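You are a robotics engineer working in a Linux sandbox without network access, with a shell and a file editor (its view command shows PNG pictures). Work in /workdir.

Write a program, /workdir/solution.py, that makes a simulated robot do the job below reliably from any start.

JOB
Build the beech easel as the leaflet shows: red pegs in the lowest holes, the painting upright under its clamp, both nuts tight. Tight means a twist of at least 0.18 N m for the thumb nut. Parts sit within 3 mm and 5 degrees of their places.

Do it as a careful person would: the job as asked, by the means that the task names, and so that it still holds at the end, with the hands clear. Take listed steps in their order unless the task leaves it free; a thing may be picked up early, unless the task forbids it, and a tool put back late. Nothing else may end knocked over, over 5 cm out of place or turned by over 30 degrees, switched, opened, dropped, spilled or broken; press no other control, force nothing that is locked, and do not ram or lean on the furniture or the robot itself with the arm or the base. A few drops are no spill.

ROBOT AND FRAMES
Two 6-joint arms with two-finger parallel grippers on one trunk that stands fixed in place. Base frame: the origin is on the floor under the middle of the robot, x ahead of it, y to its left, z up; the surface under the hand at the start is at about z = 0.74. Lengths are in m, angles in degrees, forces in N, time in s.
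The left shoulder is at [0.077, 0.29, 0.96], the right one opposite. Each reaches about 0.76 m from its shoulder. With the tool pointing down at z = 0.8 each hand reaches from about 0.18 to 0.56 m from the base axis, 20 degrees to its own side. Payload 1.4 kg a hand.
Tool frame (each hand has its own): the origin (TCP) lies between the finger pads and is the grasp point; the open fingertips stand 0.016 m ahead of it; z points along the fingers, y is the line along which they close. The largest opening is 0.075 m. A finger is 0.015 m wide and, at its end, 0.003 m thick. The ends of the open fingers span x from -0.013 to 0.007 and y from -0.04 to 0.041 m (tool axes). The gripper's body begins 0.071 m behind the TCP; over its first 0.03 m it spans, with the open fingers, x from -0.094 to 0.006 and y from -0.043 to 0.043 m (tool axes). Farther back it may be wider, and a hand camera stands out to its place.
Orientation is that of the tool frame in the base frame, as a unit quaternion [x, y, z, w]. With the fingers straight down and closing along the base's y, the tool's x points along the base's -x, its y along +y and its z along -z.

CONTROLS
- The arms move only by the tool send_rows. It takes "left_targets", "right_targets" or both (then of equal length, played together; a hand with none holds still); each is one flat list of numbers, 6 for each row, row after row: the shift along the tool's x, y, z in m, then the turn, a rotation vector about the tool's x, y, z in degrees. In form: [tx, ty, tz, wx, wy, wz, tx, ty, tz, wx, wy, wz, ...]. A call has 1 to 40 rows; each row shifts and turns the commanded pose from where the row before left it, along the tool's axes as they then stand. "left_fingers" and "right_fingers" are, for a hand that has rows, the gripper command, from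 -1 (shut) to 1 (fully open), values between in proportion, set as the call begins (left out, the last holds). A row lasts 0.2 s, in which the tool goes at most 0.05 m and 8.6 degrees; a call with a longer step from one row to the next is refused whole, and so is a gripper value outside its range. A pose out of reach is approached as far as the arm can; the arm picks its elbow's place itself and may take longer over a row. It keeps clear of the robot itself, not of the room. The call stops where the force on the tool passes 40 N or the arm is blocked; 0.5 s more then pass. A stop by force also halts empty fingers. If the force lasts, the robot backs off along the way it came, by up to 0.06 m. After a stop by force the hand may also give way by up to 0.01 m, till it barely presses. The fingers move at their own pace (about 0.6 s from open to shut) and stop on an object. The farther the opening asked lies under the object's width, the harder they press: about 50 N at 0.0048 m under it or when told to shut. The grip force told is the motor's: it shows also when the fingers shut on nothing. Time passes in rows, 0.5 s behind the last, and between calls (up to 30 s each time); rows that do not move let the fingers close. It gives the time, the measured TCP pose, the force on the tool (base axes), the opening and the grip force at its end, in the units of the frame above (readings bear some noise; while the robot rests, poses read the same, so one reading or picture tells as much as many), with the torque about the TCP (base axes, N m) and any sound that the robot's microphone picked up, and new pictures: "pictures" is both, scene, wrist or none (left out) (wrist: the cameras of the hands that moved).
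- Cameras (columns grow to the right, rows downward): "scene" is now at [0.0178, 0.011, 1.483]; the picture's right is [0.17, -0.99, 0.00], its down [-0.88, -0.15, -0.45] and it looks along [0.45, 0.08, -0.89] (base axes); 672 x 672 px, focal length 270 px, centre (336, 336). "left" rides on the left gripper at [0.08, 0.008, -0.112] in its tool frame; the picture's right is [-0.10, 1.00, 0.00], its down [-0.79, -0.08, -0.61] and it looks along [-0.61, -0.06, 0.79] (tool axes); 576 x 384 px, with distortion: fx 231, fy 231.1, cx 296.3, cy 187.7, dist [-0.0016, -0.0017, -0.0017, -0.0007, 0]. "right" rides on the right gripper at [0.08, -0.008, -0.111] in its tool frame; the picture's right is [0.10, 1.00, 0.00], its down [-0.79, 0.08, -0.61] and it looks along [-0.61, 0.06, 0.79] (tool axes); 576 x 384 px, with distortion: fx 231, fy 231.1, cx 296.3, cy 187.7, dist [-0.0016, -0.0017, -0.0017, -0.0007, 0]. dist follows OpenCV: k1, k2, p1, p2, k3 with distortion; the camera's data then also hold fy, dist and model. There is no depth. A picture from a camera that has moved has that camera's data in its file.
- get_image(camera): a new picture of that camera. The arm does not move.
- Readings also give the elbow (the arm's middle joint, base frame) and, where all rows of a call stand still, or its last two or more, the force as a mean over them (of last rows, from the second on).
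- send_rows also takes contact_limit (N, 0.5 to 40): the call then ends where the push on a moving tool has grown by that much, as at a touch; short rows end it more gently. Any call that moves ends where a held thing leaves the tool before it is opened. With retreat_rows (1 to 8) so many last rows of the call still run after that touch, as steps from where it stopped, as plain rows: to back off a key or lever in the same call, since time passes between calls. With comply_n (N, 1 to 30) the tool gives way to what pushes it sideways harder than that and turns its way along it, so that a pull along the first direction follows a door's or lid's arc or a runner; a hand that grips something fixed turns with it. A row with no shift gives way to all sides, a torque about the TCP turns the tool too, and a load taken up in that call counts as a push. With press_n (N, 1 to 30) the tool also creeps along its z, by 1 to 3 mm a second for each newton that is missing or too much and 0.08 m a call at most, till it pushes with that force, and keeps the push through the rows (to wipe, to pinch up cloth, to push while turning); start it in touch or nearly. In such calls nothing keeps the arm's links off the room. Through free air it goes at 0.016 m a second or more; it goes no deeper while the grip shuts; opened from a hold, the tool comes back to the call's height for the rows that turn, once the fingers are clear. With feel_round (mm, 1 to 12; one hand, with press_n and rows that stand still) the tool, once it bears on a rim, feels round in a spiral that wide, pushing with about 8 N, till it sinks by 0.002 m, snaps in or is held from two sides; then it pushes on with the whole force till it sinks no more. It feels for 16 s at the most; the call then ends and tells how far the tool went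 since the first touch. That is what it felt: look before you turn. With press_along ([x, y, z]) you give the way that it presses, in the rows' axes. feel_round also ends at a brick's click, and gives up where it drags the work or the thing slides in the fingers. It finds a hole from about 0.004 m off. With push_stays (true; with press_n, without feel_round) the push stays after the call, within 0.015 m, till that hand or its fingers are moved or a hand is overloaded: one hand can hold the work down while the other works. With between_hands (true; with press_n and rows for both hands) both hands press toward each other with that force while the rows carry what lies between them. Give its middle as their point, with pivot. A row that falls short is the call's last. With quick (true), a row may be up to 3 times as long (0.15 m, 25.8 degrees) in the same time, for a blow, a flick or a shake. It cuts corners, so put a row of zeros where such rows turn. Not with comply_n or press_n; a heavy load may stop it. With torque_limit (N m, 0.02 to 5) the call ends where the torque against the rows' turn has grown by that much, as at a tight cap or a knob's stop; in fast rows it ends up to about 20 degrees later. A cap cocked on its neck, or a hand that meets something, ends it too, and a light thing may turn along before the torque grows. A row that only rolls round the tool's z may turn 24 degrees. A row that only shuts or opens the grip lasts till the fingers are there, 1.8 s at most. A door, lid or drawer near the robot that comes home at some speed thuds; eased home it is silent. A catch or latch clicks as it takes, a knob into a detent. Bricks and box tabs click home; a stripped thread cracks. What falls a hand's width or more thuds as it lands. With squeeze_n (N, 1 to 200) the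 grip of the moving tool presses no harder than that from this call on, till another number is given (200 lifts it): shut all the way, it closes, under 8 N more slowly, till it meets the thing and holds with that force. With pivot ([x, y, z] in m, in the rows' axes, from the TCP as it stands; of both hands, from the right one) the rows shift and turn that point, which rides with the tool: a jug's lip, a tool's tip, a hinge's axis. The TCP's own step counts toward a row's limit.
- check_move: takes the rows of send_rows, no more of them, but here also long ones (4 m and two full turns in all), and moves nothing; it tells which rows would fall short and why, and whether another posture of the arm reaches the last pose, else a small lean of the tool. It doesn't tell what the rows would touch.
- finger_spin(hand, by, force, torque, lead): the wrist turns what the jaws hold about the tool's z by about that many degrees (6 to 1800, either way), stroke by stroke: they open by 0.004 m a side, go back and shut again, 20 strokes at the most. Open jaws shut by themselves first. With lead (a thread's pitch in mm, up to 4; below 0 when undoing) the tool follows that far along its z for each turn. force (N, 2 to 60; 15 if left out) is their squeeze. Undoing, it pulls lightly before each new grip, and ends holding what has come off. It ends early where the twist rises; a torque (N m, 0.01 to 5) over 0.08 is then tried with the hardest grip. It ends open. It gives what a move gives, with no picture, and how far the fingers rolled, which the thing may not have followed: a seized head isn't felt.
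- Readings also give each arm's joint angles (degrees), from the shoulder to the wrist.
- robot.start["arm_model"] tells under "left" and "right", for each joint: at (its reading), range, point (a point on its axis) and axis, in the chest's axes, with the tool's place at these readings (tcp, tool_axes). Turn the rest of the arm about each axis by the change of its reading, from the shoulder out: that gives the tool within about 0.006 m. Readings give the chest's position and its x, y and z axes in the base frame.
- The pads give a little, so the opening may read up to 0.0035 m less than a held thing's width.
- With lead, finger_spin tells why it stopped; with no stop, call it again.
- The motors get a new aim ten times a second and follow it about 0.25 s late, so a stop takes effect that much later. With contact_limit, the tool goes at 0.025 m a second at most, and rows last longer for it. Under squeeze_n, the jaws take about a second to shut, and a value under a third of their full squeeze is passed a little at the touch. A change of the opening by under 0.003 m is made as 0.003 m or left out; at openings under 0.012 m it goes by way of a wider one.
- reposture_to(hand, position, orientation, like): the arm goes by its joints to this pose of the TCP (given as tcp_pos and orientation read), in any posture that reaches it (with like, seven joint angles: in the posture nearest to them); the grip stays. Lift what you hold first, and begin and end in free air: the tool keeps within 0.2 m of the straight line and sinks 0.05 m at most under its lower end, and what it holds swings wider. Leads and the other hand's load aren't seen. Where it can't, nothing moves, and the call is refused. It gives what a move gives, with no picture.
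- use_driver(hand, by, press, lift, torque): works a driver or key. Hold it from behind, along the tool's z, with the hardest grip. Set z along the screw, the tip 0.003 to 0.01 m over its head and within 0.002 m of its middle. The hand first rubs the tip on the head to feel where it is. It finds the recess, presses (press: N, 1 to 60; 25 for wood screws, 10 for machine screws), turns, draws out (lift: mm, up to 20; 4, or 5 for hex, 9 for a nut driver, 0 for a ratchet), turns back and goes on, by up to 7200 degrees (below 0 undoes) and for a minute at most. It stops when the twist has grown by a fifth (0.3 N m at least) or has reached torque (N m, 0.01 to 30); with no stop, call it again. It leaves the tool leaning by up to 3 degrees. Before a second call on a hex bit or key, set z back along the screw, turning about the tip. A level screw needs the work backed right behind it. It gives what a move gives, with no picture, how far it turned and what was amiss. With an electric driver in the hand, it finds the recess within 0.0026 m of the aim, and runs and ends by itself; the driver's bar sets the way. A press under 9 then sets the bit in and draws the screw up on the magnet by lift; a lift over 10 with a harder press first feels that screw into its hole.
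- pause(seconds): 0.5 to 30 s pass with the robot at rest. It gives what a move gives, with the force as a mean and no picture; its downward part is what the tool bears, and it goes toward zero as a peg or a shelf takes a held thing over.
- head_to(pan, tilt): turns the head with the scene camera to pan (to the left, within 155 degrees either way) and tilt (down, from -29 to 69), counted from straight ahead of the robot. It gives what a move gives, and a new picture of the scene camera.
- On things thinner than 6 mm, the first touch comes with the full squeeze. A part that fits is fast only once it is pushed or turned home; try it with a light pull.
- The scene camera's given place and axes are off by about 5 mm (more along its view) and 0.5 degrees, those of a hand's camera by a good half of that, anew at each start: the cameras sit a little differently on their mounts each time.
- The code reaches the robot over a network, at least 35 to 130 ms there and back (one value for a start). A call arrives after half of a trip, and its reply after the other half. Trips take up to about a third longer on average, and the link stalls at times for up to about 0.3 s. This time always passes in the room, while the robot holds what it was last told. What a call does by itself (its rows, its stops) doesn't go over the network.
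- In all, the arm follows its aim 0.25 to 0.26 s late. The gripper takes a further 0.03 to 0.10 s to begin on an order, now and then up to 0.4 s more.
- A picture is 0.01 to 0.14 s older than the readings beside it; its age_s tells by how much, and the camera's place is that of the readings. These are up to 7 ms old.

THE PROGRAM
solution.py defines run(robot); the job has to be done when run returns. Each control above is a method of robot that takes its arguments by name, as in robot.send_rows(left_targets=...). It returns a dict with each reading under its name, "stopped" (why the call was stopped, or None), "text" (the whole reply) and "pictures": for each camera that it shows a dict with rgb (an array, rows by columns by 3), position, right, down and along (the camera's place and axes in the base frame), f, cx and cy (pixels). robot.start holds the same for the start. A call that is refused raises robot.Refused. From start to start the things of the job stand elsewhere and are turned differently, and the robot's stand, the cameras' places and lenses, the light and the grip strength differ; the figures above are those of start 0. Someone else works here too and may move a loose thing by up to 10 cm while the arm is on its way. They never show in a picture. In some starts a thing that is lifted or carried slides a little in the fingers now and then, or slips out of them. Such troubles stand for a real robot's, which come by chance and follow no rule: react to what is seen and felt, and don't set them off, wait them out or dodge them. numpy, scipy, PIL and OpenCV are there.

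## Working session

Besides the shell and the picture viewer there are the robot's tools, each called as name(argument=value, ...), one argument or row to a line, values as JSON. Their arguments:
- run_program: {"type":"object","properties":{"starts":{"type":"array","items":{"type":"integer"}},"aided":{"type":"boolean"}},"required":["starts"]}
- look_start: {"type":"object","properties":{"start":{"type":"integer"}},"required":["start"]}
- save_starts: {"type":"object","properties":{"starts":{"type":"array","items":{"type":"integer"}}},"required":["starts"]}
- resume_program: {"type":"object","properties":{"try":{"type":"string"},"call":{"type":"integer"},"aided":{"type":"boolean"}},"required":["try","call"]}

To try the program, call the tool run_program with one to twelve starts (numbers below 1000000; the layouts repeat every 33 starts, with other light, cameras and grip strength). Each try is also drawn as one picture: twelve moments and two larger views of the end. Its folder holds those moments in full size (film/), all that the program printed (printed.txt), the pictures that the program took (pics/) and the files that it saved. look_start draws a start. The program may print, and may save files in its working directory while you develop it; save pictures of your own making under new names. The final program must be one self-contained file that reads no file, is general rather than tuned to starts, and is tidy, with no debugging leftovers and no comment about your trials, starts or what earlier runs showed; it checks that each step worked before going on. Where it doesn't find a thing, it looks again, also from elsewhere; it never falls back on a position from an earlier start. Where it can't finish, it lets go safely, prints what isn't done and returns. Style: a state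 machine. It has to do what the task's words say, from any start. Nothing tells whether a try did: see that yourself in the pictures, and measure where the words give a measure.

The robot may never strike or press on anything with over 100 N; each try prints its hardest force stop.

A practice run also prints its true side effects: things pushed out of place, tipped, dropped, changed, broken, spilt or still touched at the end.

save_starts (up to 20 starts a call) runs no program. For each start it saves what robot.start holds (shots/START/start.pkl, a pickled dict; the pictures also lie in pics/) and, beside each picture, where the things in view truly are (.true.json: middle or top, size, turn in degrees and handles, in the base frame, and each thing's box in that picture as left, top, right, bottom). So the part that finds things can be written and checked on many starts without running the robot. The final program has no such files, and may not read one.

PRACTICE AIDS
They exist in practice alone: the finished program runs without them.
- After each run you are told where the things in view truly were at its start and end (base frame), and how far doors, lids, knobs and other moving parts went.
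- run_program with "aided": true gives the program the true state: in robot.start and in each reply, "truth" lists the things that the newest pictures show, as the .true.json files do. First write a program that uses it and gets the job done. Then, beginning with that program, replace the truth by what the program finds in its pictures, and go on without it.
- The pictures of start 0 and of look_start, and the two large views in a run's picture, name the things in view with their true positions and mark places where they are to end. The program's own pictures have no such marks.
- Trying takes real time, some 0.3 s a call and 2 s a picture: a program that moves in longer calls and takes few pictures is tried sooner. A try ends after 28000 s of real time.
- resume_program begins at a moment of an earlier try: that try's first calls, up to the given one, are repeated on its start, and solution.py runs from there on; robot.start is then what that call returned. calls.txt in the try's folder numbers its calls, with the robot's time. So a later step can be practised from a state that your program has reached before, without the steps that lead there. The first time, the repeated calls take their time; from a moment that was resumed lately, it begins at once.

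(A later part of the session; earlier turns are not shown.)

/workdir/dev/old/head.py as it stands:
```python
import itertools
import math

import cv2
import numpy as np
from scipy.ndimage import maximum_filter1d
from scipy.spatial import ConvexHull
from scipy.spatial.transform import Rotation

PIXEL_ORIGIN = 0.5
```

```bash
cd /workdir; ls; ls dev; wc -l dev/*.py; cat dev/head.py dev/kin.py dev/shapes.py
```

```text
dev
lay.py
pics
runs
shots
solution.py
start0
truth_tab.py
arms.py
belief.py
builder.py
crop.py
dbg.py
dims.json
e1.py
e2.py
e3.py
e4.py
e5.py
e6.py
eye.py
grasps.py
harness.py
head.py
kin.py
lay.py
lib.py
mk.py
old
parts.py
planner.py
routes.py
shapes.py
show.sh
space.py
t_fit.py
t_fit2.py
t_k.py
t_lag.py
t_lag2.py
t_lag3.py
t_lag4.py
t_plan.py
t_site.py
tables.pkl
view.py
world.py
   159 dev/arms.py
   181 dev/belief.py
   238 dev/builder.py
    14 dev/crop.py
    22 dev/dbg.py
     3 dev/e1.py
    20 dev/e2.py
    71 dev/e3.py
    69 dev/e4.py
    93 dev/e5.py
    18 dev/e6.py
   146 dev/eye.py
   125 dev/grasps.py
   128 dev/harness.py
    12 dev/head.py
   155 dev/kin.py
    32 dev/lay.py
     6 dev/lib.py
    12 dev/mk.py
   145 dev/parts.py
   252 dev/planner.py
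    89 dev/routes.py
   134 dev/shapes.py
   185 dev/space.py
    27 dev/t_fit.py
     8 dev/t_fit2.py
    19 dev/t_k.py
    23 dev/t_lag.py
    13 dev/t_lag2.py
    10 dev/t_lag3.py
    17 dev/t_lag4.py
    37 dev/t_plan.py
    16 dev/t_site.py
    22 dev/view.py
   110 dev/world.py
  2611 total
"""Builds the beech easel from the loose parts on the table."""
import functools
import itertools
import math
from dataclasses import dataclass, field

import cv2
import numpy as np
from scipy.ndimage import maximum_filter1d
from scipy.spatial import ConvexHull
from scipy.spatial.transform import Rotation


# ---------------------------------------------------------------- poses and kinematics
# Lengths are in metres and angles in degrees. A pose is a 4x4 matrix, or a stack of them.
# A twist is a shift (m) and a turn (rad).

HANDS = ('left', 'right')
SIDE = {'left': 1.0, 'right': -1.0}
OTHER = {'left': 'right', 'right': 'left'}
SHOULDER = {hand: np.array([0.06, 0.3 * side, 0.96]) for hand, side in SIDE.items()}
LIMITS = np.array([[-148, 173], [-88, 118], [24, 175], [-88, 88], [2, 178], [-118, 118]], float)
UPPER_ARM, FOREARM, FOREARM_BEND = 0.264, math.hypot(0.06, 0.245), math.atan2(0.06, 0.245)
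TABLE_Z = 0.74
MM = 0.001
UP = np.array([0.0, 0.0, 1.0])
SAME = np.eye(4)
DOWN = np.diag([-1.0, 1.0, -1.0, 1.0])


def rotation(axis, angle):
    angle = np.radians(angle)
    T = np.zeros(np.shape(angle) + (4, 4))
    i, j = (axis + 1) % 3, (axis + 2) % 3
    T[..., axis, axis] = T[..., 3, 3] = 1
    T[..., i, i] = T[..., j, j] = np.cos(angle)
    T[..., j, i] = np.sin(angle)
    T[..., i, j] = -T[..., j, i]
    return T


def rx(angle):
    return rotation(0, angle)


def ry(angle):
    return rotation(1, angle)


def rz(angle):
    return rotation(2, angle)


def at(point, R=None):
    """The pose at a point, with the axes R if given."""
    T = np.zeros(np.shape(point)[:-1] + (4, 4)) + SAME
    T[..., :3, 3] = point
    if R is not None:
        T[..., :3, :3] = R
    return T


def shift(x=0.0, y=0.0, z=0.0):
    return at(np.stack(np.broadcast_arrays(x, y, z), -1))


def inv(T):
    R = np.swapaxes(T[..., :3, :3], -1, -2)
    return at(-(R @ T[..., :3, 3:])[..., 0], R)


def apply(T, points):
    """Points (or one point) carried by a pose; a stack of poses gives a stack of results."""
    points = np.asarray(points, float)
    origin = T[..., :3, 3] if points.ndim == 1 else T[..., None, :3, 3]
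    return points @ np.swapaxes(T[..., :3, :3], -1, -2) + origin


def twisted(step):
    return at(step[:3], cv2.Rodrigues(np.array(step[3:], float))[0])


def twist(A, B):
    """The step from pose A to pose B in A's axes."""
    D = inv(A) @ B
    return np.concatenate([D[..., :3, 3], Rotation.from_matrix(D[..., :3, :3]).as_rotvec()], -1)


def gap(A, B):
    """Distance and angle between two poses."""
    cos = ((A[..., :3, :3] * B[..., :3, :3]).sum((-1, -2)) - 1) / 2
    return norm(A[..., :3, 3] - B[..., :3, 3]), np.degrees(np.arccos(np.clip(cos, -1, 1)))


def line(A, B, stride, swing=6.0):
    """Evenly spaced poses on the straight way from A to B, without A."""
    n = max(1, math.ceil(max(np.divide(gap(A, B), [stride, swing]))))
    step = twist(A, B)
    return np.array([A @ twisted(step * i / n) for i in range(1, n + 1)])


def about(point, T):
    """The motion T done about a point rather than about the origin."""
    return at(point) @ T @ at(np.negative(point))


def norm(v):
    return np.sqrt((v * v).sum(-1))


def unit(v):
    return v / (norm(v)[..., None] + 1e-12)


def heading(v):
    return np.degrees(np.arctan2(v[..., 1], v[..., 0]))


def link_frames(hand, q):
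    """Frames behind the shoulder, the elbow and the three wrist joints, and the tool's."""
    s = SIDE[hand]
    T = at(SHOULDER[hand]) @ rz(-s * q[..., 0])
    frames = []
    for offset, joint in (((0.02, 0, 0), ry(q[..., 1])), ((0, 0, 0.264), ry(q[..., 2])),
                          ((-0.06, 0, 0.245), ry(q[..., 3])), ((0, 0, 0.074), rx(-s * q[..., 4])),
                          ((0, 0, 0), ry(q[..., 5])), ((0.044, -0.1663 * s, 0), rx(90 * s))):
        joint[..., :3, 3] = offset
        T = T @ joint
        frames.append(T)
    return frames


def fk(hand, q):
    return link_frames(hand, q)[-1]


def ik(hand, T):
    """Joint angles for a tool pose; not a number where it is too far away."""
    s = SIDE[hand]
    wrist = T[..., :3, 3] - 0.044 * T[..., :3, 0] - 0.1663 * T[..., :3, 2] - SHOULDER[hand]
    azimuth = heading(wrist)
    M = rz(-azimuth) @ T @ rx(-90 * s)
    pitch = np.arctan2(-s * M[..., 0, 1], -s * M[..., 2, 1]) % (2 * math.pi)
    r, z = norm(wrist[..., :2]) - 0.02 - 0.074 * np.sin(pitch), wrist[..., 2] - 0.074 * np.cos(pitch)
    cos = (r * r + z * z - UPPER_ARM ** 2 - FOREARM ** 2) / (2 * UPPER_ARM * FOREARM)
    bend = np.arccos(np.where(np.abs(cos) <= 1, cos, np.nan))
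    shoulder = np.arctan2(r, z) - np.arctan2(FOREARM * np.sin(bend), UPPER_ARM + FOREARM * np.cos(bend))
    elbow = bend + FOREARM_BEND
    return np.degrees(np.stack([-s * np.radians(azimuth), shoulder, elbow, pitch - shoulder - elbow,
                                np.arccos(np.clip(M[..., 1, 1], -1, 1)),
                                np.arctan2(-s * M[..., 1, 0], s * M[..., 1, 2])], -1))


def joint_twists(hand, q):
    """What one radian of each joint does to the tool, as twists about the base's origin (6x6)."""
    s = SIDE[hand]
    F = link_frames(hand, q)
    axes = np.array([-s * UP, F[0][:3, 1], F[0][:3, 1], F[0][:3, 1], -s * F[2][:3, 0], F[4][:3, 1]])
    points = np.array([SHOULDER[hand]] + [F[i][:3, 3] for i in (0, 1, 2, 3, 3)])
    return np.vstack([np.cross(points, axes).T, axes.T])


def joint_margin(q):
    """How far the joints are from their stops, from a stretched elbow and from a folded wrist."""
    low, high = LIMITS[:, 0] + [60, 0, 6, 0, 12, 0], LIMITS[:, 1] - [60, 0, 0, 0, 12, 0]
    return np.nan_to_num(np.minimum(q - low, high - q).min(-1), nan=-99.0)


# ---------------------------------------------------------------- shapes
# Surfaces: how red against blue they are (log ratio) and how bright (log), or None where that varies.

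SURFACES = {'unknown': (None, None), 'table': (-0.45, -0.2), 'beech': (0.95, 0.1), 'walnut': (0.65, -0.5),
            'red': (1.3, -0.5), 'black': (0.0, -1.2), 'hole': (0.95, -1.1), 'brass': (1.1, None),
            'steel': (0.0, None), 'canvas': (0.1, 0.45), 'picture': (None, None)}
SURFACE_ID = {name: i for i, name in enumerate(SURFACES)}
WARMTH, BRIGHTNESS = np.array([[np.nan if v is None else v for v in s] for s in SURFACES.values()]).T


class Shape:
    """A rigid thing, given in mm: convex solids to cast rays at, and the edges that a picture shows."""

    def __init__(self, surface):
        self.surface = surface
        self.solids, self.lines, self.circles, self.rods, self.corners = [], [], [], [], []

    def solid(self, points, surface=None):
        points = np.array(points, float) * MM
        hull = ConvexHull(points)
        planes = np.array(list({tuple(np.round(e, 5) + 0.0): e for e in hull.equations}.values()))
        self.solids.append((planes, SURFACE_ID[surface or self.surface]))
        self.corners.append(points[hull.vertices])
        return points, hull

    def hull(self, points, surface=None):
        points, hull = self.solid(points, surface)
        pairs = {tuple(sorted(set(face) & set(hull.simplices[j])))
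                 for i, face in enumerate(hull.simplices) for j in hull.neighbors[i]
                 if hull.equations[i, :3] @ hull.equations[j, :3] < 0.995}
        self.lines += [(points[a], points[b]) for a, b in sorted(pairs)]
        return self

    def block(self, boxes, cuts=(), surface=None):
        """The union of boxes less the cuts, each as (x0, x1, y0, y1, z0, z1)."""
        every = np.array(list(boxes) + list(cuts), float).reshape(-1, 3, 2)
        grid = [np.unique(every[:, k]) for k in range(3)]
        full = np.zeros([len(g) + 1 for g in grid], bool)
        for i, box in enumerate(every):
            full[tuple(slice(*(np.searchsorted(grid[k], box[k]) + 1)) for k in range(3))] = i < len(boxes)
        for k in range(3):
            cells = np.moveaxis(full, k, 0).astype(int)
            around = cells[:, 1:, 1:] + cells[:, 1:, :-1] + cells[:, :-1, 1:] + cells[:, :-1, :-1]
            change = np.diff(around % 2, axis=0)
            u, v = [g for n, g in enumerate(grid) if n != k]
            for i, j in zip(*np.nonzero(change.any(0))):
                for ends in np.nonzero(change[:, i, j])[0].reshape(-1, 2):
                    self.lines.append(tuple(np.insert([u[i], v[j]], k, grid[k][e]) * MM for e in ends))
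        while full.any():
            lo = np.argwhere(full)[0]
            hi = lo + 1
            for k in (2, 1, 0):
                while full[tuple(slice(a, b + (n == k)) for n, (a, b) in enumerate(zip(lo, hi)))].all():
                    hi[k] += 1
            full[tuple(slice(a, b) for a, b in zip(lo, hi))] = False
            self.solid(list(itertools.product(*[(g[a - 1], g[b - 1]) for g, a, b in zip(grid, lo, hi)])), surface)
        return self

    def rod(self, a, b, radius, surface=None, rims=(0, 1)):
        a, b = np.array(a, float), np.array(b, float)
        axis = unit(b - a)
        u = np.roll(np.abs(axis), 1)
        v = np.cross(axis, u)
        ring = [radius * (u * math.cos(t) + v * math.sin(t)) for t in np.arange(20) * math.pi / 10]
        self.solid([end + r for end in (a, b) for r in ring], surface)
        self.circles += [((a, b)[k] * MM, u * radius * MM, v * radius * MM) for k in rims]
        if np.linalg.norm(b - a) > 1:
            self.rods.append((a * MM, b * MM, radius * MM))
        return self

    def disc(self, centre, normal, radius, surface='hole'):
        return self.rod(centre, np.add(centre, np.multiply(normal, 0.05)), radius, surface, rims=(1,))

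    def edge(self, points):
        self.lines += list(zip(np.array(points[:-1]) * MM, np.array(points[1:]) * MM))
        return self

    def done(self):
        corners = np.vstack(self.corners)
        self.lo, self.hi = corners.min(0), corners.max(0)
        self.middle, self.radius = (self.lo + self.hi) / 2, np.linalg.norm(self.hi - self.lo) / 2
        self.planes = np.vstack([p for p, _ in self.solids])
        self.first_plane = np.cumsum([0] + [len(p) for p, _ in self.solids[:-1]])
        self.solid_surface = np.array([s for _, s in self.solids])
        return self

    def outline(self, eye, spacing):
        """Points along the edges and along the rods' sides as seen from eye, with tangent and edge number."""
        lines = list(self.lines)
        for a, b, radius in self.rods:
            axis = unit(b - a)
            toward = eye - a - axis * ((eye - a) @ axis)
            cos = radius / (np.linalg.norm(toward) + 1e-9)
            if cos < 0.9:
                for s in (-1, 1):
                    r = radius * (unit(toward) * cos + s * np.cross(axis, unit(toward)) * math.sqrt(1 - cos * cos))
                    lines.append((a + r, b + r))
        points, tangents, edges = [], [], []
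        for k, (a, b) in enumerate(lines):
            n = max(1, int(np.linalg.norm(b - a) / spacing))
            points.append(a + (b - a) * ((np.arange(n) + 1.0) / (n + 1))[:, None])
            tangents.append(np.tile(unit(b - a), (n, 1)))
            edges.append(np.full(n, k))
        for k, (centre, u, v) in enumerate(self.circles):
            n = max(8, int(9 * np.linalg.norm(u) / spacing))
            t = (np.arange(n) * 2 * math.pi / n)[:, None]
            points.append(centre + u * np.cos(t) + v * np.sin(t))
            tangents.append(unit(v * np.cos(t) - u * np.sin(t)))
            edges.append(len(lines) + 4 * k + np.arange(n) * 4 // n)
        return np.vstack(points), np.vstack(tangents), np.concatenate(edges)

    def cast(self, eye, rays):
        """Where unit rays from eye first meet the shape: distance, normal, surface."""
        slope = rays @ self.planes[:, :3].T
        height = self.planes[:, :3] @ eye + self.planes[:, 3]
        t = -height / np.where(np.abs(slope) < 1e-9, 1e-9, slope)
        entering = np.where(slope < -1e-9, t, -np.inf)
        enter = np.maximum.reduceat(entering, self.first_plane, axis=1)
        leave = np.minimum.reduceat(np.where(slope < -1e-9, np.inf, t), self.first_plane, axis=1)
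        enter[(enter > leave) | (enter < 0)] = np.inf
        nearest = enter.argmin(1)
        distance = enter[np.arange(len(rays)), nearest]
        plane = (entering == distance[:, None]).argmax(1)
        return distance, self.planes[plane, :3], self.solid_surface[nearest]


def rectangle(x, y, z):
    return [(i * x, j * y, z) for i in (-1, 1) for j in (-1, 1)]


def corners(box):
    return list(itertools.product(box[0:2], box[2:4], box[4:6]))
```

```bash
cd /workdir; cat dev/parts.py
```

```text
# ---------------------------------------------------------------- the easel's parts (mm)
# The easel's frame is its sill's: x to the right, y to the back, z up from the table.

SPAN = 56.0
POSTS_Y = -36.3
HOVER = 0.007


def pair(half_x, *rest):
    """A box at each of the easel's two sides."""
    return [(x - half_x, x + half_x, *rest) for x in (-SPAN, SPAN)]


def place(x, y, z):
    return shift(x * MM, y * MM, z * MM)


@dataclass(eq=False)
class Kind:
    """A kind of part: its looks, its bulk, where it may be gripped, and where it belongs."""
    name: str
    shape: Shape
    bulk: list
    grips: list
    seats: list
    entry: float
    spins: np.ndarray = None
    rest: np.ndarray = None
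    way_in: tuple = (0, 0, -1)
    squeeze: float = 60.0
    round: bool = False
    spot: tuple = (0, 0, 0)
    view: tuple = (0, 0, 0)
    mouths: tuple = ((0, 0, 0),)
    taker: str = None
    play: tuple = (0.4, 0.4, 0.5, 0.5, 0.5)

    def __post_init__(self):
        self.shape.done()
        self.bulk = np.array(self.bulk, float).reshape(-1, 3, 2) * MM
        self.spins = SAME[None] if self.spins is None else self.spins
        self.rest = SAME if self.rest is None else self.rest
        self.entry *= MM
        self.way_in, self.view = np.array(self.way_in, float), np.array(self.view)
        self.play = np.r_[np.array([*self.play[:2], 0.15]) * MM, np.radians(self.play[2:])]
        self.spot, self.mouths = np.array(self.spot) * MM, np.array(self.mouths) * MM
        self.mouth = self.mouths.mean(0)


def make_kinds():
    half_turn, any_turn = rz(np.array([0, 180])), rz(np.arange(0, 360, 15))
    sill = Shape('beech').block([(-100, 100, -14, 14, 0, 28)], pair(12.6, -14, 14, 13.9, 28))
    foot = Shape('beech').block([(-12, 12, -83, 83, 0, 28)], [
        (-12, 12, -69.85, -52.65, 15.8, 28), (-12, 12, 38.7, 67.9, 0, 14.3), (-6.3, 6.3, 7.55, 26.45, 5, 28)])
    rail = Shape('beech').block([(-85, 85, -8, 8, 0, 28), (-26, 26, -54, -8, 0, 11.8)], pair(12.6, -8, 8, 0, 12.3))
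    rail.rod((0, -31, 11.8), (0, -31, 20), 20, 'brass').disc((0, -31, 20), UP, 17.7, 'unknown')
    upright = Shape('beech').block([(-6, 6, -9, 9, -21, 0)])
    upright.hull(rectangle(9, 12, 0) + rectangle(9, 12, 196.2) + rectangle(5, 7.7, 200.3))
    upright.rod((0, 0, 200), (0, 0, 222), 2, 'steel', rims=(1,))
    for z, s in itertools.product((22, 44, 66), (-1, 1)):
        upright.disc((0, 12 * s, z), (0, s, 0), 4.1)
    peg = Shape('red').hull([(8.66 * math.cos(t), y, 8.66 * math.sin(t))
                             for t in (np.arange(8) + 0.5) * math.pi / 4 for y in (-16, 0)])
    peg.rod((0, 0, 0), (0, 22, 0), 3.7, rims=(1,))
    ledge_bulk = [(-90, 90, -38, 18, 0, 16), (-90, 90, -38, -32.3, 16, 23)]
    ledge = Shape('beech').block(ledge_bulk, pair(9.8, -12.6, 12.6, 0, 16))
    painting = Shape('canvas').block([(-70, 70, -8, 8, 0, 100)])
    painting.solid(corners((-69.8, 69.8, -8.05, -7.9, 0.2, 99.8)), 'picture')
    painting.solid(corners((-69.8, 69.8, 7.9, 8.05, 0.2, 99.8)), 'unknown')
    clamp = Shape('walnut').block([(-74, 74, -38, 18, 6.3, 22), (-74, 74, -38, -32.5, 0, 6.3),
                                   (-30, 30, 0, 18, 0, 6.3)], pair(9.8, -12.6, 12.6, 6.3, 22))
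    head = Shape('beech').block([(-80, 80, -12, 12, 0, 12)])
    for x in (-SPAN, SPAN):
        head.disc((x, 0, 12), UP, 3.55).disc((x, 0, 0), -UP, 3.55)
    nut = Shape('black').rod((0, 0, 6.4), (0, 0, 19), 13.7).rod((0, 0, 0), (0, 0, 6.4), 7.1, rims=(0,))
    cup = Shape('unknown').rod((0, 0, 0), (0, 0, 34), 16)

    posts = [(-SPAN, 0, 0), (SPAN, 0, 0)]

    def both(y, z):
        return [place(x, y, z) for x in (-SPAN, SPAN)]

    return [
        Kind('sill', sill, [(-100, 100, -14, 14, 0, 28)],
             [(-43, 43, -14, 14, 0, 28), (69, 100, -14, 14, 0, 28), (-100, -69, -14, 14, 0, 28)], [SAME], 0, half_turn),
        Kind('foot', foot, [(-12, 12, -83, 83, 0, 28)],
             [(-12, 12, -83, 38, 0, 28), (-12, 12, 68, 83, 0, 28)], both(-53.3, 0), 28, spot=(0, 18, 0), view=(0, 1, 0),
             mouths=[(0, 53.3, 0)], play=(0.3, 0.3, 0.1, 0.2, 1.3)),
        Kind('dipper rail', rail, [(-85, 85, -8, 8, 0, 28), (-26, 26, -54, -8, 0, 12), (-18, 18, -51, -11, 12, 20)],
             [(-43, 43, -8, 8, 0, 28), (-43, 43, -8, 8, 12, 28), (69, 85, -8, 8, 0, 28), (-85, -69, -8, 8, 0, 28)],
             [place(0, -114.55, 3.5)], 24.5, mouths=posts, taker='foot', play=(1.5, 0.5, 1.0, 0.1, 0.4)),
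        Kind('upright', upright, [(-6, 6, -9, 9, -21, 0), (-9, 9, -12, 12, 0, 200), (-3, 3, -3, 3, 200, 222)],
             [(-9, 9, -12, 12, 4, 196)], both(POSTS_Y, 28), 21, half_turn, rx(-90),
             spot=(0, 0, 55), view=(0, 0, -1), mouths=[(0, 0, -21)], taker='foot', play=(0.6, 0.5, 0.3, 0.3, 1.2)),
        Kind('peg', peg, [(-8, 8, -16, 0, -8, 8), (-4, 4, 0, 22, -4, 4)],
             [(-8, 8, -16, -4, -8, 8), (-8, 8, -19, -7, -8, 8)],
             both(POSTS_Y - 12, 50), 22, ry(np.arange(0, 360, 45)), way_in=(0, 1, 0), spot=(0, -8, 0),
             view=(0, 1, 0), mouths=[(0, 22, 0)], taker='upright', play=(0.6, 0.8, 1.5, 3, 1.5)),
        Kind('ledge', ledge, ledge_bulk, [(-90, 90, -38, 18, 0, 16)], [place(0, POSTS_Y, 57.8)], 192.2, mouths=posts, taker='upright', play=(0.7, 0.5, 1.5, 0.3, 0.4)),
        Kind('painting', painting, [(-70, 70, -8, 8, 0, 100)], [(-70, 70, -8, 8, 83, 100)],
             [place(0, POSTS_Y - 21.8, 73.8)], 7, squeeze=20, mouths=posts, taker='ledge', play=(1.5, 1.2, 1.0, 0.3, 0.8)),
        Kind('clamp', clamp, [(-74, 74, -38, 18, 0, 22)], [(-74, 74, -38, 18, 4, 22)],
             [place(0, POSTS_Y, 167.5)], 76.2, mouths=posts, taker='upright', play=(0.8, 0.8, 1.5, 0.5, 0.4)),
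        Kind('head rail', head, [(-80, 80, -12, 12, 0, 12)], [(-80, 80, -12, 12, 0, 12)],
             [place(0, POSTS_Y, 228.2)], 21.8, half_turn, mouths=posts, taker='upright', play=(1.0, 1.0, 0.3, 0.2, 0.7)),
        Kind('nut', nut, [(-14, 14, -14, 14, 0, 19)], [(-14, 14, -7, 7, 3, 19)], both(POSTS_Y, 240.2), 9.8, any_turn,
             round=True, taker='upright', play=(0.8, 0.8, 0.5, 0.5, 0)),
        Kind('cup', cup, [(-16, 16, -16, 16, 0, 34)], [(-16, 16, -7, 7, 12, 34)], [place(0, -145.55, 15.3)], 8.2,
             any_turn, squeeze=12, round=True, taker='dipper rail', play=(1.5, 1.2, 0.5, 0.5, 0))]


KINDS = {kind.name: kind for kind in make_kinds()}


# ---------------------------------------------------------------- the gripper (mm, in the tool's frame)

FINGER_Z = np.array([16, 8, 0, -10, -20, -38, -52, -66.0])
FINGER_BACK = np.array([-5, -11, -18, -28, -38, -60, -90, -92.0])
FINGER_OUTSIDE = np.array([2.2, 3.2, 4.5, 7.0, 10.2, 17.2, 21.5, 25.0])
FINGER_FRONT = 7.0
FULL_OPENING = 0.075


def finger_shape():
    """The finger on the side of +y, from its pad."""
    shape = Shape('black')
    rings = [[(x, y, z) for x in (FINGER_FRONT, back) for y in (0, outside)]
             for z, back, outside in zip(FINGER_Z, FINGER_BACK, FINGER_OUTSIDE)]
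    for a, b in zip(rings, rings[1:]):
        shape.solid(a + b)
    return shape.edge([ring[1] for ring in rings[-2::-1]] + [ring[0] for ring in rings[:3]]).done()


def palm_shape():
    shape = Shape('black')
    shape.solid(corners((-94, 7, -45, 45, -84, -61)))
    shape.solid(corners((-73, -15, -29, 29, -190, -84)))
    return shape.done()


FINGER, PALM = finger_shape(), palm_shape()
MIRROR = np.diag([1.0, -1.0, 1.0, 1.0])
TABLE = Shape('table').block([(100, 1100, -700, 700, -30, -0.1)]).done()
```

```bash
cd /workdir/dev; cat eye.py belief.py
```

```text
# ---------------------------------------------------------------- pictures

class Picture:
    """One camera picture with its lens."""

    def __init__(self, data):
        self.rgb = np.ascontiguousarray(data['rgb'][:, :, :3]).astype(np.float32)
        self.height, self.width = self.rgb.shape[:2]
        self.f = np.array([data['f'], data.get('fy', data['f'])])
        self.centre = np.array([data['cx'], data['cy']]) - 0.5
        self.dist = np.array(data.get('dist', np.zeros(5)), float)
        axes = Rotation.from_matrix(np.c_[data['right'], data['down'], data['along']]).as_matrix()
        self.read_pose = at(data['position'], axes)
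        self.dark = 0.06 * float(self.rgb.mean()) + 2.0

    def project(self, points):
        """Pixels of points given in the camera's frame."""
        p = points[..., :2] / np.maximum(points[..., 2:], 1e-3)
        x, y = p[..., 0], p[..., 1]
        r2 = np.minimum(x * x + y * y, 4.0)
        k1, k2, p1, p2, k3 = self.dist
        radial = 1 + r2 * (k1 + r2 * (k2 + r2 * k3))
        return np.stack([x * radial + 2 * p1 * x * y + p2 * (r2 + 2 * x * x),
                         y * radial + 2 * p2 * x * y + p1 * (r2 + 2 * y * y)], -1) * self.f + self.centre

    def inside(self, pixels, border=3):
        return ((pixels >= border) & (pixels <= [self.width - 1 - border, self.height - 1 - border])).all(-1)

    def sample(self, pixels, image=None):
        if not pixels.size:
            return np.zeros(pixels.shape[:-1] + (3,), np.float32)
        pixels = pixels.astype(np.float32)
        return cv2.remap(self.rgb if image is None else image, pixels[..., 0], pixels[..., 1], cv2.INTER_LINEAR,
                         borderMode=cv2.BORDER_REPLICATE)

    def tones(self, rgb):
        """Warmth (red against blue) and brightness, both as logarithms."""
        rgb = np.maximum(rgb, 0) + self.dark
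        return np.log(rgb[..., 0] / rgb[..., 2]), np.log(rgb @ np.float32([0.3, 0.55, 0.15]))


def cast(things, eye, rays):
    """First meeting of rays with things (shape, pose): distance, normal, surface and the thing's number."""
    n = len(rays)
    distance, normal = np.full(n, np.inf), np.tile(UP, (n, 1))
    surface, owner = np.zeros(n, int), np.full(n, -1)
    for k, (shape, T) in enumerate(things):
        origin, local = T[:3, :3].T @ (eye - T[:3, 3]), rays @ T[:3, :3]
        with np.errstate(divide='ignore', invalid='ignore'):
            a, b = (shape.lo - 1e-5 - origin) / local, (shape.hi + 1e-5 - origin) / local
        enter, leave = np.minimum(a, b).max(1), np.maximum(a, b).min(1)
        near = np.nonzero((enter <= leave) & (leave > 0) & (enter < distance))[0]
        if len(near):
            d, nrm, s = shape.cast(origin, local[near])
            first = d < distance[near]
            hit = near[first]
            distance[hit], normal[hit], surface[hit], owner[hit] = d[first], nrm[first] @ T[:3, :3].T, s[first], k
    return distance, normal, surface, owner


class Edges:
    """The edge points of some things that a picture should show, and the steps in colour found across each."""

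    def __init__(self, picture, camera, things, wanted, spacing=4.0):
        self.picture, self.camera = picture, camera
        eye, f = camera[:3, 3], picture.f[0]
        rows = [np.zeros((0, 11))]
        for k in wanted:
            shape, T = things[k]
            if not shape.lines and not shape.circles:
                continue
            local_eye = apply(inv(T), eye)
            away = max(np.linalg.norm(local_eye - np.clip(local_eye, shape.lo, shape.hi)), 0.06)
            p, t, e = shape.outline(local_eye, spacing * away / f)
            rows.append(np.c_[apply(T, p), t @ T[:3, :3].T, p, e + 1000 * k, np.full(len(p), k)])
        rows = np.vstack(rows)
        seen = apply(inv(camera), rows[:, :3])
        rows = rows[(seen[:, 2] > 0.02) & picture.inside(picture.project(seen), 4)]
        ray = rows[:, :3] - eye
        away = np.linalg.norm(ray, axis=1)
        across = np.cross(ray, rows[:, 3:6]) / away[:, None]
        broad = np.linalg.norm(across, axis=1)
        across = unit(across)
        depth = ray @ camera[:3, 2]
        aside = across * (1.5 * depth / f)[:, None]
        met = cast(things, eye, unit(np.vstack([ray, ray - aside, ray + aside])))
        distance, normal, surface, owner = [m.reshape(3, len(rows), *m.shape[1:]) for m in met]
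        front = (owner[1:] != rows[:, 10]) & (distance[1:] < away - 0.004)
        warmth, light = WARMTH[surface[1:]], BRIGHTNESS[surface[1:]] + 0.5 * (normal[1:, :, 2] - 1)
        alike = (surface[1] == surface[2]) & ((normal[1] * normal[2]).sum(1) > 0.93)
        keep = ((distance[0] > away - 0.0006) & (broad > 0.25) & ~front.any(0) & ~alike
                & (owner[1:] == rows[:, 10]).any(0))
        rows, self.warmth, self.light = rows[keep], warmth[:, keep], light[:, keep]
        self.point, self.local = rows[:, :3], rows[:, 6:9]
        with np.errstate(invalid='ignore'):
            bold = (np.abs(np.diff(self.warmth, axis=0)) > 0.7) | (np.abs(np.diff(self.light, axis=0)) > 0.7)
        self.plain = np.where(bold[0], 1.0, 0.35)
        self.edge, self.thing = rows[:, 9].astype(int), rows[:, 10].astype(int)
        self.pixel = self.pixels(self.point)
        along = unit(self.pixels(self.point + 1e-4 * rows[:, 3:6]) - self.pixel)
        self.normal = along[:, ::-1] * [1, -1]
        self.gain = np.stack([((self.pixels(self.point + 1e-5 * e) - self.pixel) * self.normal).sum(1) / 1e-5
                              for e in np.eye(3)], 1)
        side = np.sign((self.gain * across[keep]).sum(1))[:, None]
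        self.normal, self.gain = self.normal * side, self.gain * side

    def pixels(self, points):
        return self.picture.project(apply(inv(self.camera), points))

    def search(self, reach):
        """Scores the colour steps within reach pixels of each point against the step expected there."""
        t = np.arange(-2 * int(reach) - 6, 2 * int(reach) + 7) / 2.0
        line = self.pixel[:, None] + t[:, None] * self.normal[:, None]
        along = (self.normal[:, ::-1] * [1, -1])[:, None]
        rgb = sum(self.picture.sample(line + s * along) for s in (-1.2, 0.0, 1.2)) / 3
        slope = (rgb[:, 6:-4] - rgb[:, 4:-6]) + 0.7 * (rgb[:, 7:-3] - rgb[:, 3:-7])
        slope = np.linalg.norm(slope + 0.7 * slope.mean(-1, keepdims=True), axis=-1)
        a, b, c = slope[:, :-2], slope[:, 1:-1], slope[:, 2:]
        peak = (b > a) & (b >= c) & self.picture.inside(line[:, 6:-6], 2)
        place = t[6:-6] + 0.25 * (a - c) / np.minimum(a - 2 * b + c, -1e-6)
        before = self.picture.tones((rgb[:, 1:-11] + rgb[:, 2:-10] + rgb[:, 3:-9]) / 3)
        after = self.picture.tones((rgb[:, 9:-3] + rgb[:, 10:-2] + rgb[:, 11:-1]) / 3)
        warmer, brighter = after[0] - before[0], after[1] - before[1]
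        want_warmer, want_brighter = [(v[1] - v[0])[:, None] for v in (self.warmth, self.light)]
        with np.errstate(invalid='ignore', divide='ignore'):
            by_colour = np.clip(warmer / want_warmer * 2.2 - 0.2, 0, 1)
            by_light = np.where(np.abs(want_brighter) > 0.22, np.clip(brighter * np.sign(want_brighter) / 0.2 - 0.2, 0, 1),
                                0.6 * np.clip(np.hypot(brighter, 0.5 * warmer) / 0.2 - 0.3, 0, 1))
            score = np.where(np.abs(want_warmer) > 0.7, by_colour, by_light)
            for tone, want in zip((before[0], after[0]), self.warmth):
                score = score * np.nan_to_num(np.clip((0.95 - np.abs(tone - want[:, None])) / 0.35, 0, 1), nan=1.0)
        strongest = maximum_filter1d(b, 9, axis=1)
        score = np.where(peak, score * np.clip(2.5 * b / (strongest + 1e-6) - 1.25, 0, 1), 0.0)
        best = np.argsort(-score, axis=1)[:, :min(8, 2 + int(reach) // 3)]
        self.score, self.place = np.take_along_axis(score, best, 1), np.take_along_axis(place, best, 1)
        self.place = np.where(self.score > 0, self.place, 0.0)
        return self

    def match(self, moved, width):
        """For points moved by so many pixels: where their edges lie, and how sure that is (0 to 1)."""
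        like = self.score * np.exp(-0.5 * ((self.place - moved[:, None]) / width) ** 2)
        sharp = like ** 3
        sure = like.max(1)
        return (sharp * self.place).sum(1) / (sharp.sum(1) + 1e-30), sure


# ---------------------------------------------------------------- what is known, and how well
# One Kalman filter holds the errors of the joint readings, the cameras' mounts and the parts' poses.

def spread(shift_mm, turn_degrees):
    return np.r_[np.ones(3) * shift_mm * MM, np.radians(np.ones(3) * turn_degrees)]


def on_table(shift_mm, turn_degrees):
    return spread((shift_mm, shift_mm, 0.05), (0.05, 0.05, turn_degrees))


class Belief:
    def __init__(self):
        self.mean, self.covariance = np.zeros(0), np.zeros((0, 0))

    def grow(self, n):
        self.mean, self.covariance = np.pad(self.mean, (0, n)), np.pad(self.covariance, (0, n))
        return np.arange(len(self.mean) - n, len(self.mean))

    def fade(self, slots, keep, noise):
        """Keeps a share of what is known of some numbers and adds noise to them."""
        scale = np.ones(len(self.mean))
        scale[slots] = keep
        self.mean = self.mean * scale
        self.covariance = self.covariance * np.outer(scale, scale)
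        self.covariance[slots, slots] += np.square(noise)

    def root(self):
        values, vectors = np.linalg.eigh(self.covariance)
        return vectors * np.sqrt(np.maximum(values, 0))


class Frame:
    """A pose within a parent frame (or in the base frame), uncertain by a twist about a pivot."""

    def __init__(self, belief):
        self.belief, self.slots = belief, belief.grow(6)
        self.parent, self.nominal, self.pivot, self.spread = None, SAME, np.zeros(3), np.zeros(6)

    def fix(self, parent, nominal, doubt, pivot=None):
        self.parent, self.nominal, self.spread = parent, nominal, doubt
        self.pivot = nominal[:3, 3] if pivot is None else pivot
        self.belief.fade(self.slots, 0, doubt)
        return self

    def stir(self, doubt):
        self.belief.fade(self.slots, 1, doubt)

    def local(self):
        return about(self.pivot, twisted(self.belief.mean[self.slots])) @ self.nominal

    def pose(self):
        return self.parent.pose() @ self.local() if self.parent else self.local()

    def jacobian(self):
        """How each number of the state moves this frame, as twists about the base's origin."""
        J = self.parent.jacobian() if self.parent else np.zeros((6, len(self.belief.mean)))
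        T = self.parent.pose() if self.parent else SAME
        axes, pivot = T[:3, :3], apply(T, self.pivot + self.belief.mean[self.slots[:3]])
        J[:, self.slots] = np.block([[axes, np.cross(pivot, axes.T).T], [np.zeros((3, 3)), axes]])
        return J


class Tool:
    """A hand's true frame: its joint readings are off by a steady part and by one that changes as it moves."""
    STEADY = np.radians([1.7, 1.8, 1.8, 1.8, 1.8, 1.8])
    CHANGING = np.radians([0.25, 0.25, 0.3, 0.35, 0.35, 0.4])

    def __init__(self, belief, hand, readings):
        self.belief, self.hand, self.readings = belief, hand, readings
        self.steady, self.changing = belief.grow(6), belief.grow(6)
        belief.fade(self.steady, 0, self.STEADY)
        belief.fade(self.changing, 0, self.CHANGING)

    def moved(self, readings):
        keep = math.exp(-max(norm(readings - self.readings) - 0.1, 0) / 25)
        self.belief.fade(self.changing, keep, self.CHANGING * math.sqrt(1 - keep * keep))
        self.readings = readings

    def offset(self):
        return np.degrees(self.belief.mean[self.steady] + self.belief.mean[self.changing])

    def angles(self):
        return self.readings + self.offset()

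    def pose(self):
        return fk(self.hand, self.angles())

    def jacobian(self):
        J = np.zeros((6, len(self.belief.mean)))
        J[:, self.steady] = J[:, self.changing] = joint_twists(self.hand, self.angles())
        return J


class Fit:
    """Moves the state so that the edges of some things fall on the edges in a picture.

    The scenery is a function that gives all things as (shape, pose, frame); the chosen frames are fitted.
    """

    def __init__(self, picture, camera, scenery, chosen):
        self.picture, self.camera, self.scenery, self.chosen = picture, camera, scenery, chosen
        self.belief = belief = camera.belief
        prior, root = belief.mean, belief.root()
        self.step, self.information, doubt = np.zeros(len(prior)), np.eye(len(prior)), None
        for _ in range(6):
            edges, rows = self.edges(7.0 if doubt is None or doubt > 3 else 4.0)
            if len(rows) < 5:
                break
            rows = rows @ root
            now = float(np.percentile(norm(rows), 85))
            doubt = now if doubt is None else min(now, doubt)
            moved = self.improve(edges, rows, doubt, doubt / now)
            belief.mean = prior + root @ self.step
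            if doubt < 1.0 and moved < 0.6:
                break
            doubt = max(doubt / 3, min(moved / 4, doubt * 0.9))
        self.mean, self.covariance = belief.mean, root @ np.linalg.solve(self.information, root.T)
        self.seen, self.support = self.judge()
        belief.mean = prior

    def edges(self, spacing):
        things = self.scenery()
        wanted = [k for k, thing in enumerate(things) if thing[2] in self.chosen]
        edges = Edges(self.picture, self.camera.pose(), [thing[:2] for thing in things], wanted, spacing)
        self.owners = [thing[2] for thing in things]
        rows, own = np.zeros((len(edges.point), len(self.belief.mean))), self.camera.jacobian()
        for k in np.unique(edges.thing):
            its = edges.thing == k
            gain = edges.gain[its]
            rows[its] = np.c_[gain, np.cross(edges.point[its], gain)] @ (things[k][2].jacobian() - own)
        return edges, rows

    def improve(self, edges, rows, doubt, share):
        """One round: a sampled search where the doubt (pixels) is large, then weighted least squares."""
        reach, width = int(np.clip(3 * doubt + 3, 4, 48)), float(np.clip(doubt / 3, 0.9, 5.0))
        edges.search(reach)
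        change = self.sample(edges, rows, reach, width, share) if doubt > 1.5 else np.zeros(len(self.step))
        _, edge, count = np.unique(edges.edge, return_inverse=True, return_counts=True)
        bias = 0.15 ** 2 + (0.12 * MM * norm(edges.gain)) ** 2
        for width in (width * 1.3, width, width, width):
            found, sure = edges.match(rows @ change, width)
            weight = sure / ((0.45 * width) ** 2 + count[edge] * (bias + (0.25 * (width - 0.9)) ** 2))
            self.information = np.eye(len(change)) + (rows.T * weight) @ rows
            change = np.linalg.solve(self.information, (rows.T * weight) @ found - self.step)
        self.step = self.step + change
        return float(np.percentile(np.abs(rows @ change), 90))

    def sample(self, edges, rows, reach, width, share):
        values, vectors = np.linalg.eigh(rows.T @ rows / len(rows))
        modes = vectors[:, -int(np.clip((np.sqrt(np.abs(values)) * share > 0.25 * width).sum(), 1, 6)):]
        moves = (rows @ modes)[::len(rows) // 500 + 1].astype(np.float32)
        grid = np.arange(-2 * reach, 2 * reach + 1) / 2
        like = (edges.score[..., None] * np.exp(-0.5 * ((edges.place[..., None] - grid) / width) ** 2)).max(1)
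        like = like[::len(rows) // 500 + 1]
        random = np.random.default_rng(0)
        mean, covariance = np.zeros(modes.shape[1]), np.eye(modes.shape[1]) * share ** 2 * 1.3
        for _ in range(4):
            tried = np.vstack([mean, random.multivariate_normal(mean, covariance, 700)]).astype(np.float32)
            index = np.clip(np.rint(2 * tried @ moves.T).astype(int) + 2 * reach, 0, 4 * reach)
            score = like[np.arange(len(like)), index].mean(1) - 0.004 * ((tried + self.step @ modes) ** 2).sum(1)
            best = tried[np.argsort(-score)[:20]]
            mean, covariance = best[0], np.atleast_2d(np.cov(best.T)) * 1.2 + 1e-9 * np.eye(len(mean))
        return modes @ mean

    def judge(self):
        """For each chosen frame: how many edge points should show, and what share of them does."""
        edges, _ = self.edges(4.0)
        sure = edges.search(3).match(np.zeros(len(edges.point)), 1.0)[1]
        seen, support = {}, {}
        for frame in self.chosen:
            its = np.isin(edges.thing, [k for k, owner in enumerate(self.owners) if owner is frame])
            seen[frame] = float(edges.plain[its].sum())
            support[frame] = float(sure[its] @ edges.plain[its] / (seen[frame] + 1e-9))
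        self.final = edges
        return seen, support

    def accept(self):
        self.belief.mean, self.belief.covariance = self.mean, self.covariance
```

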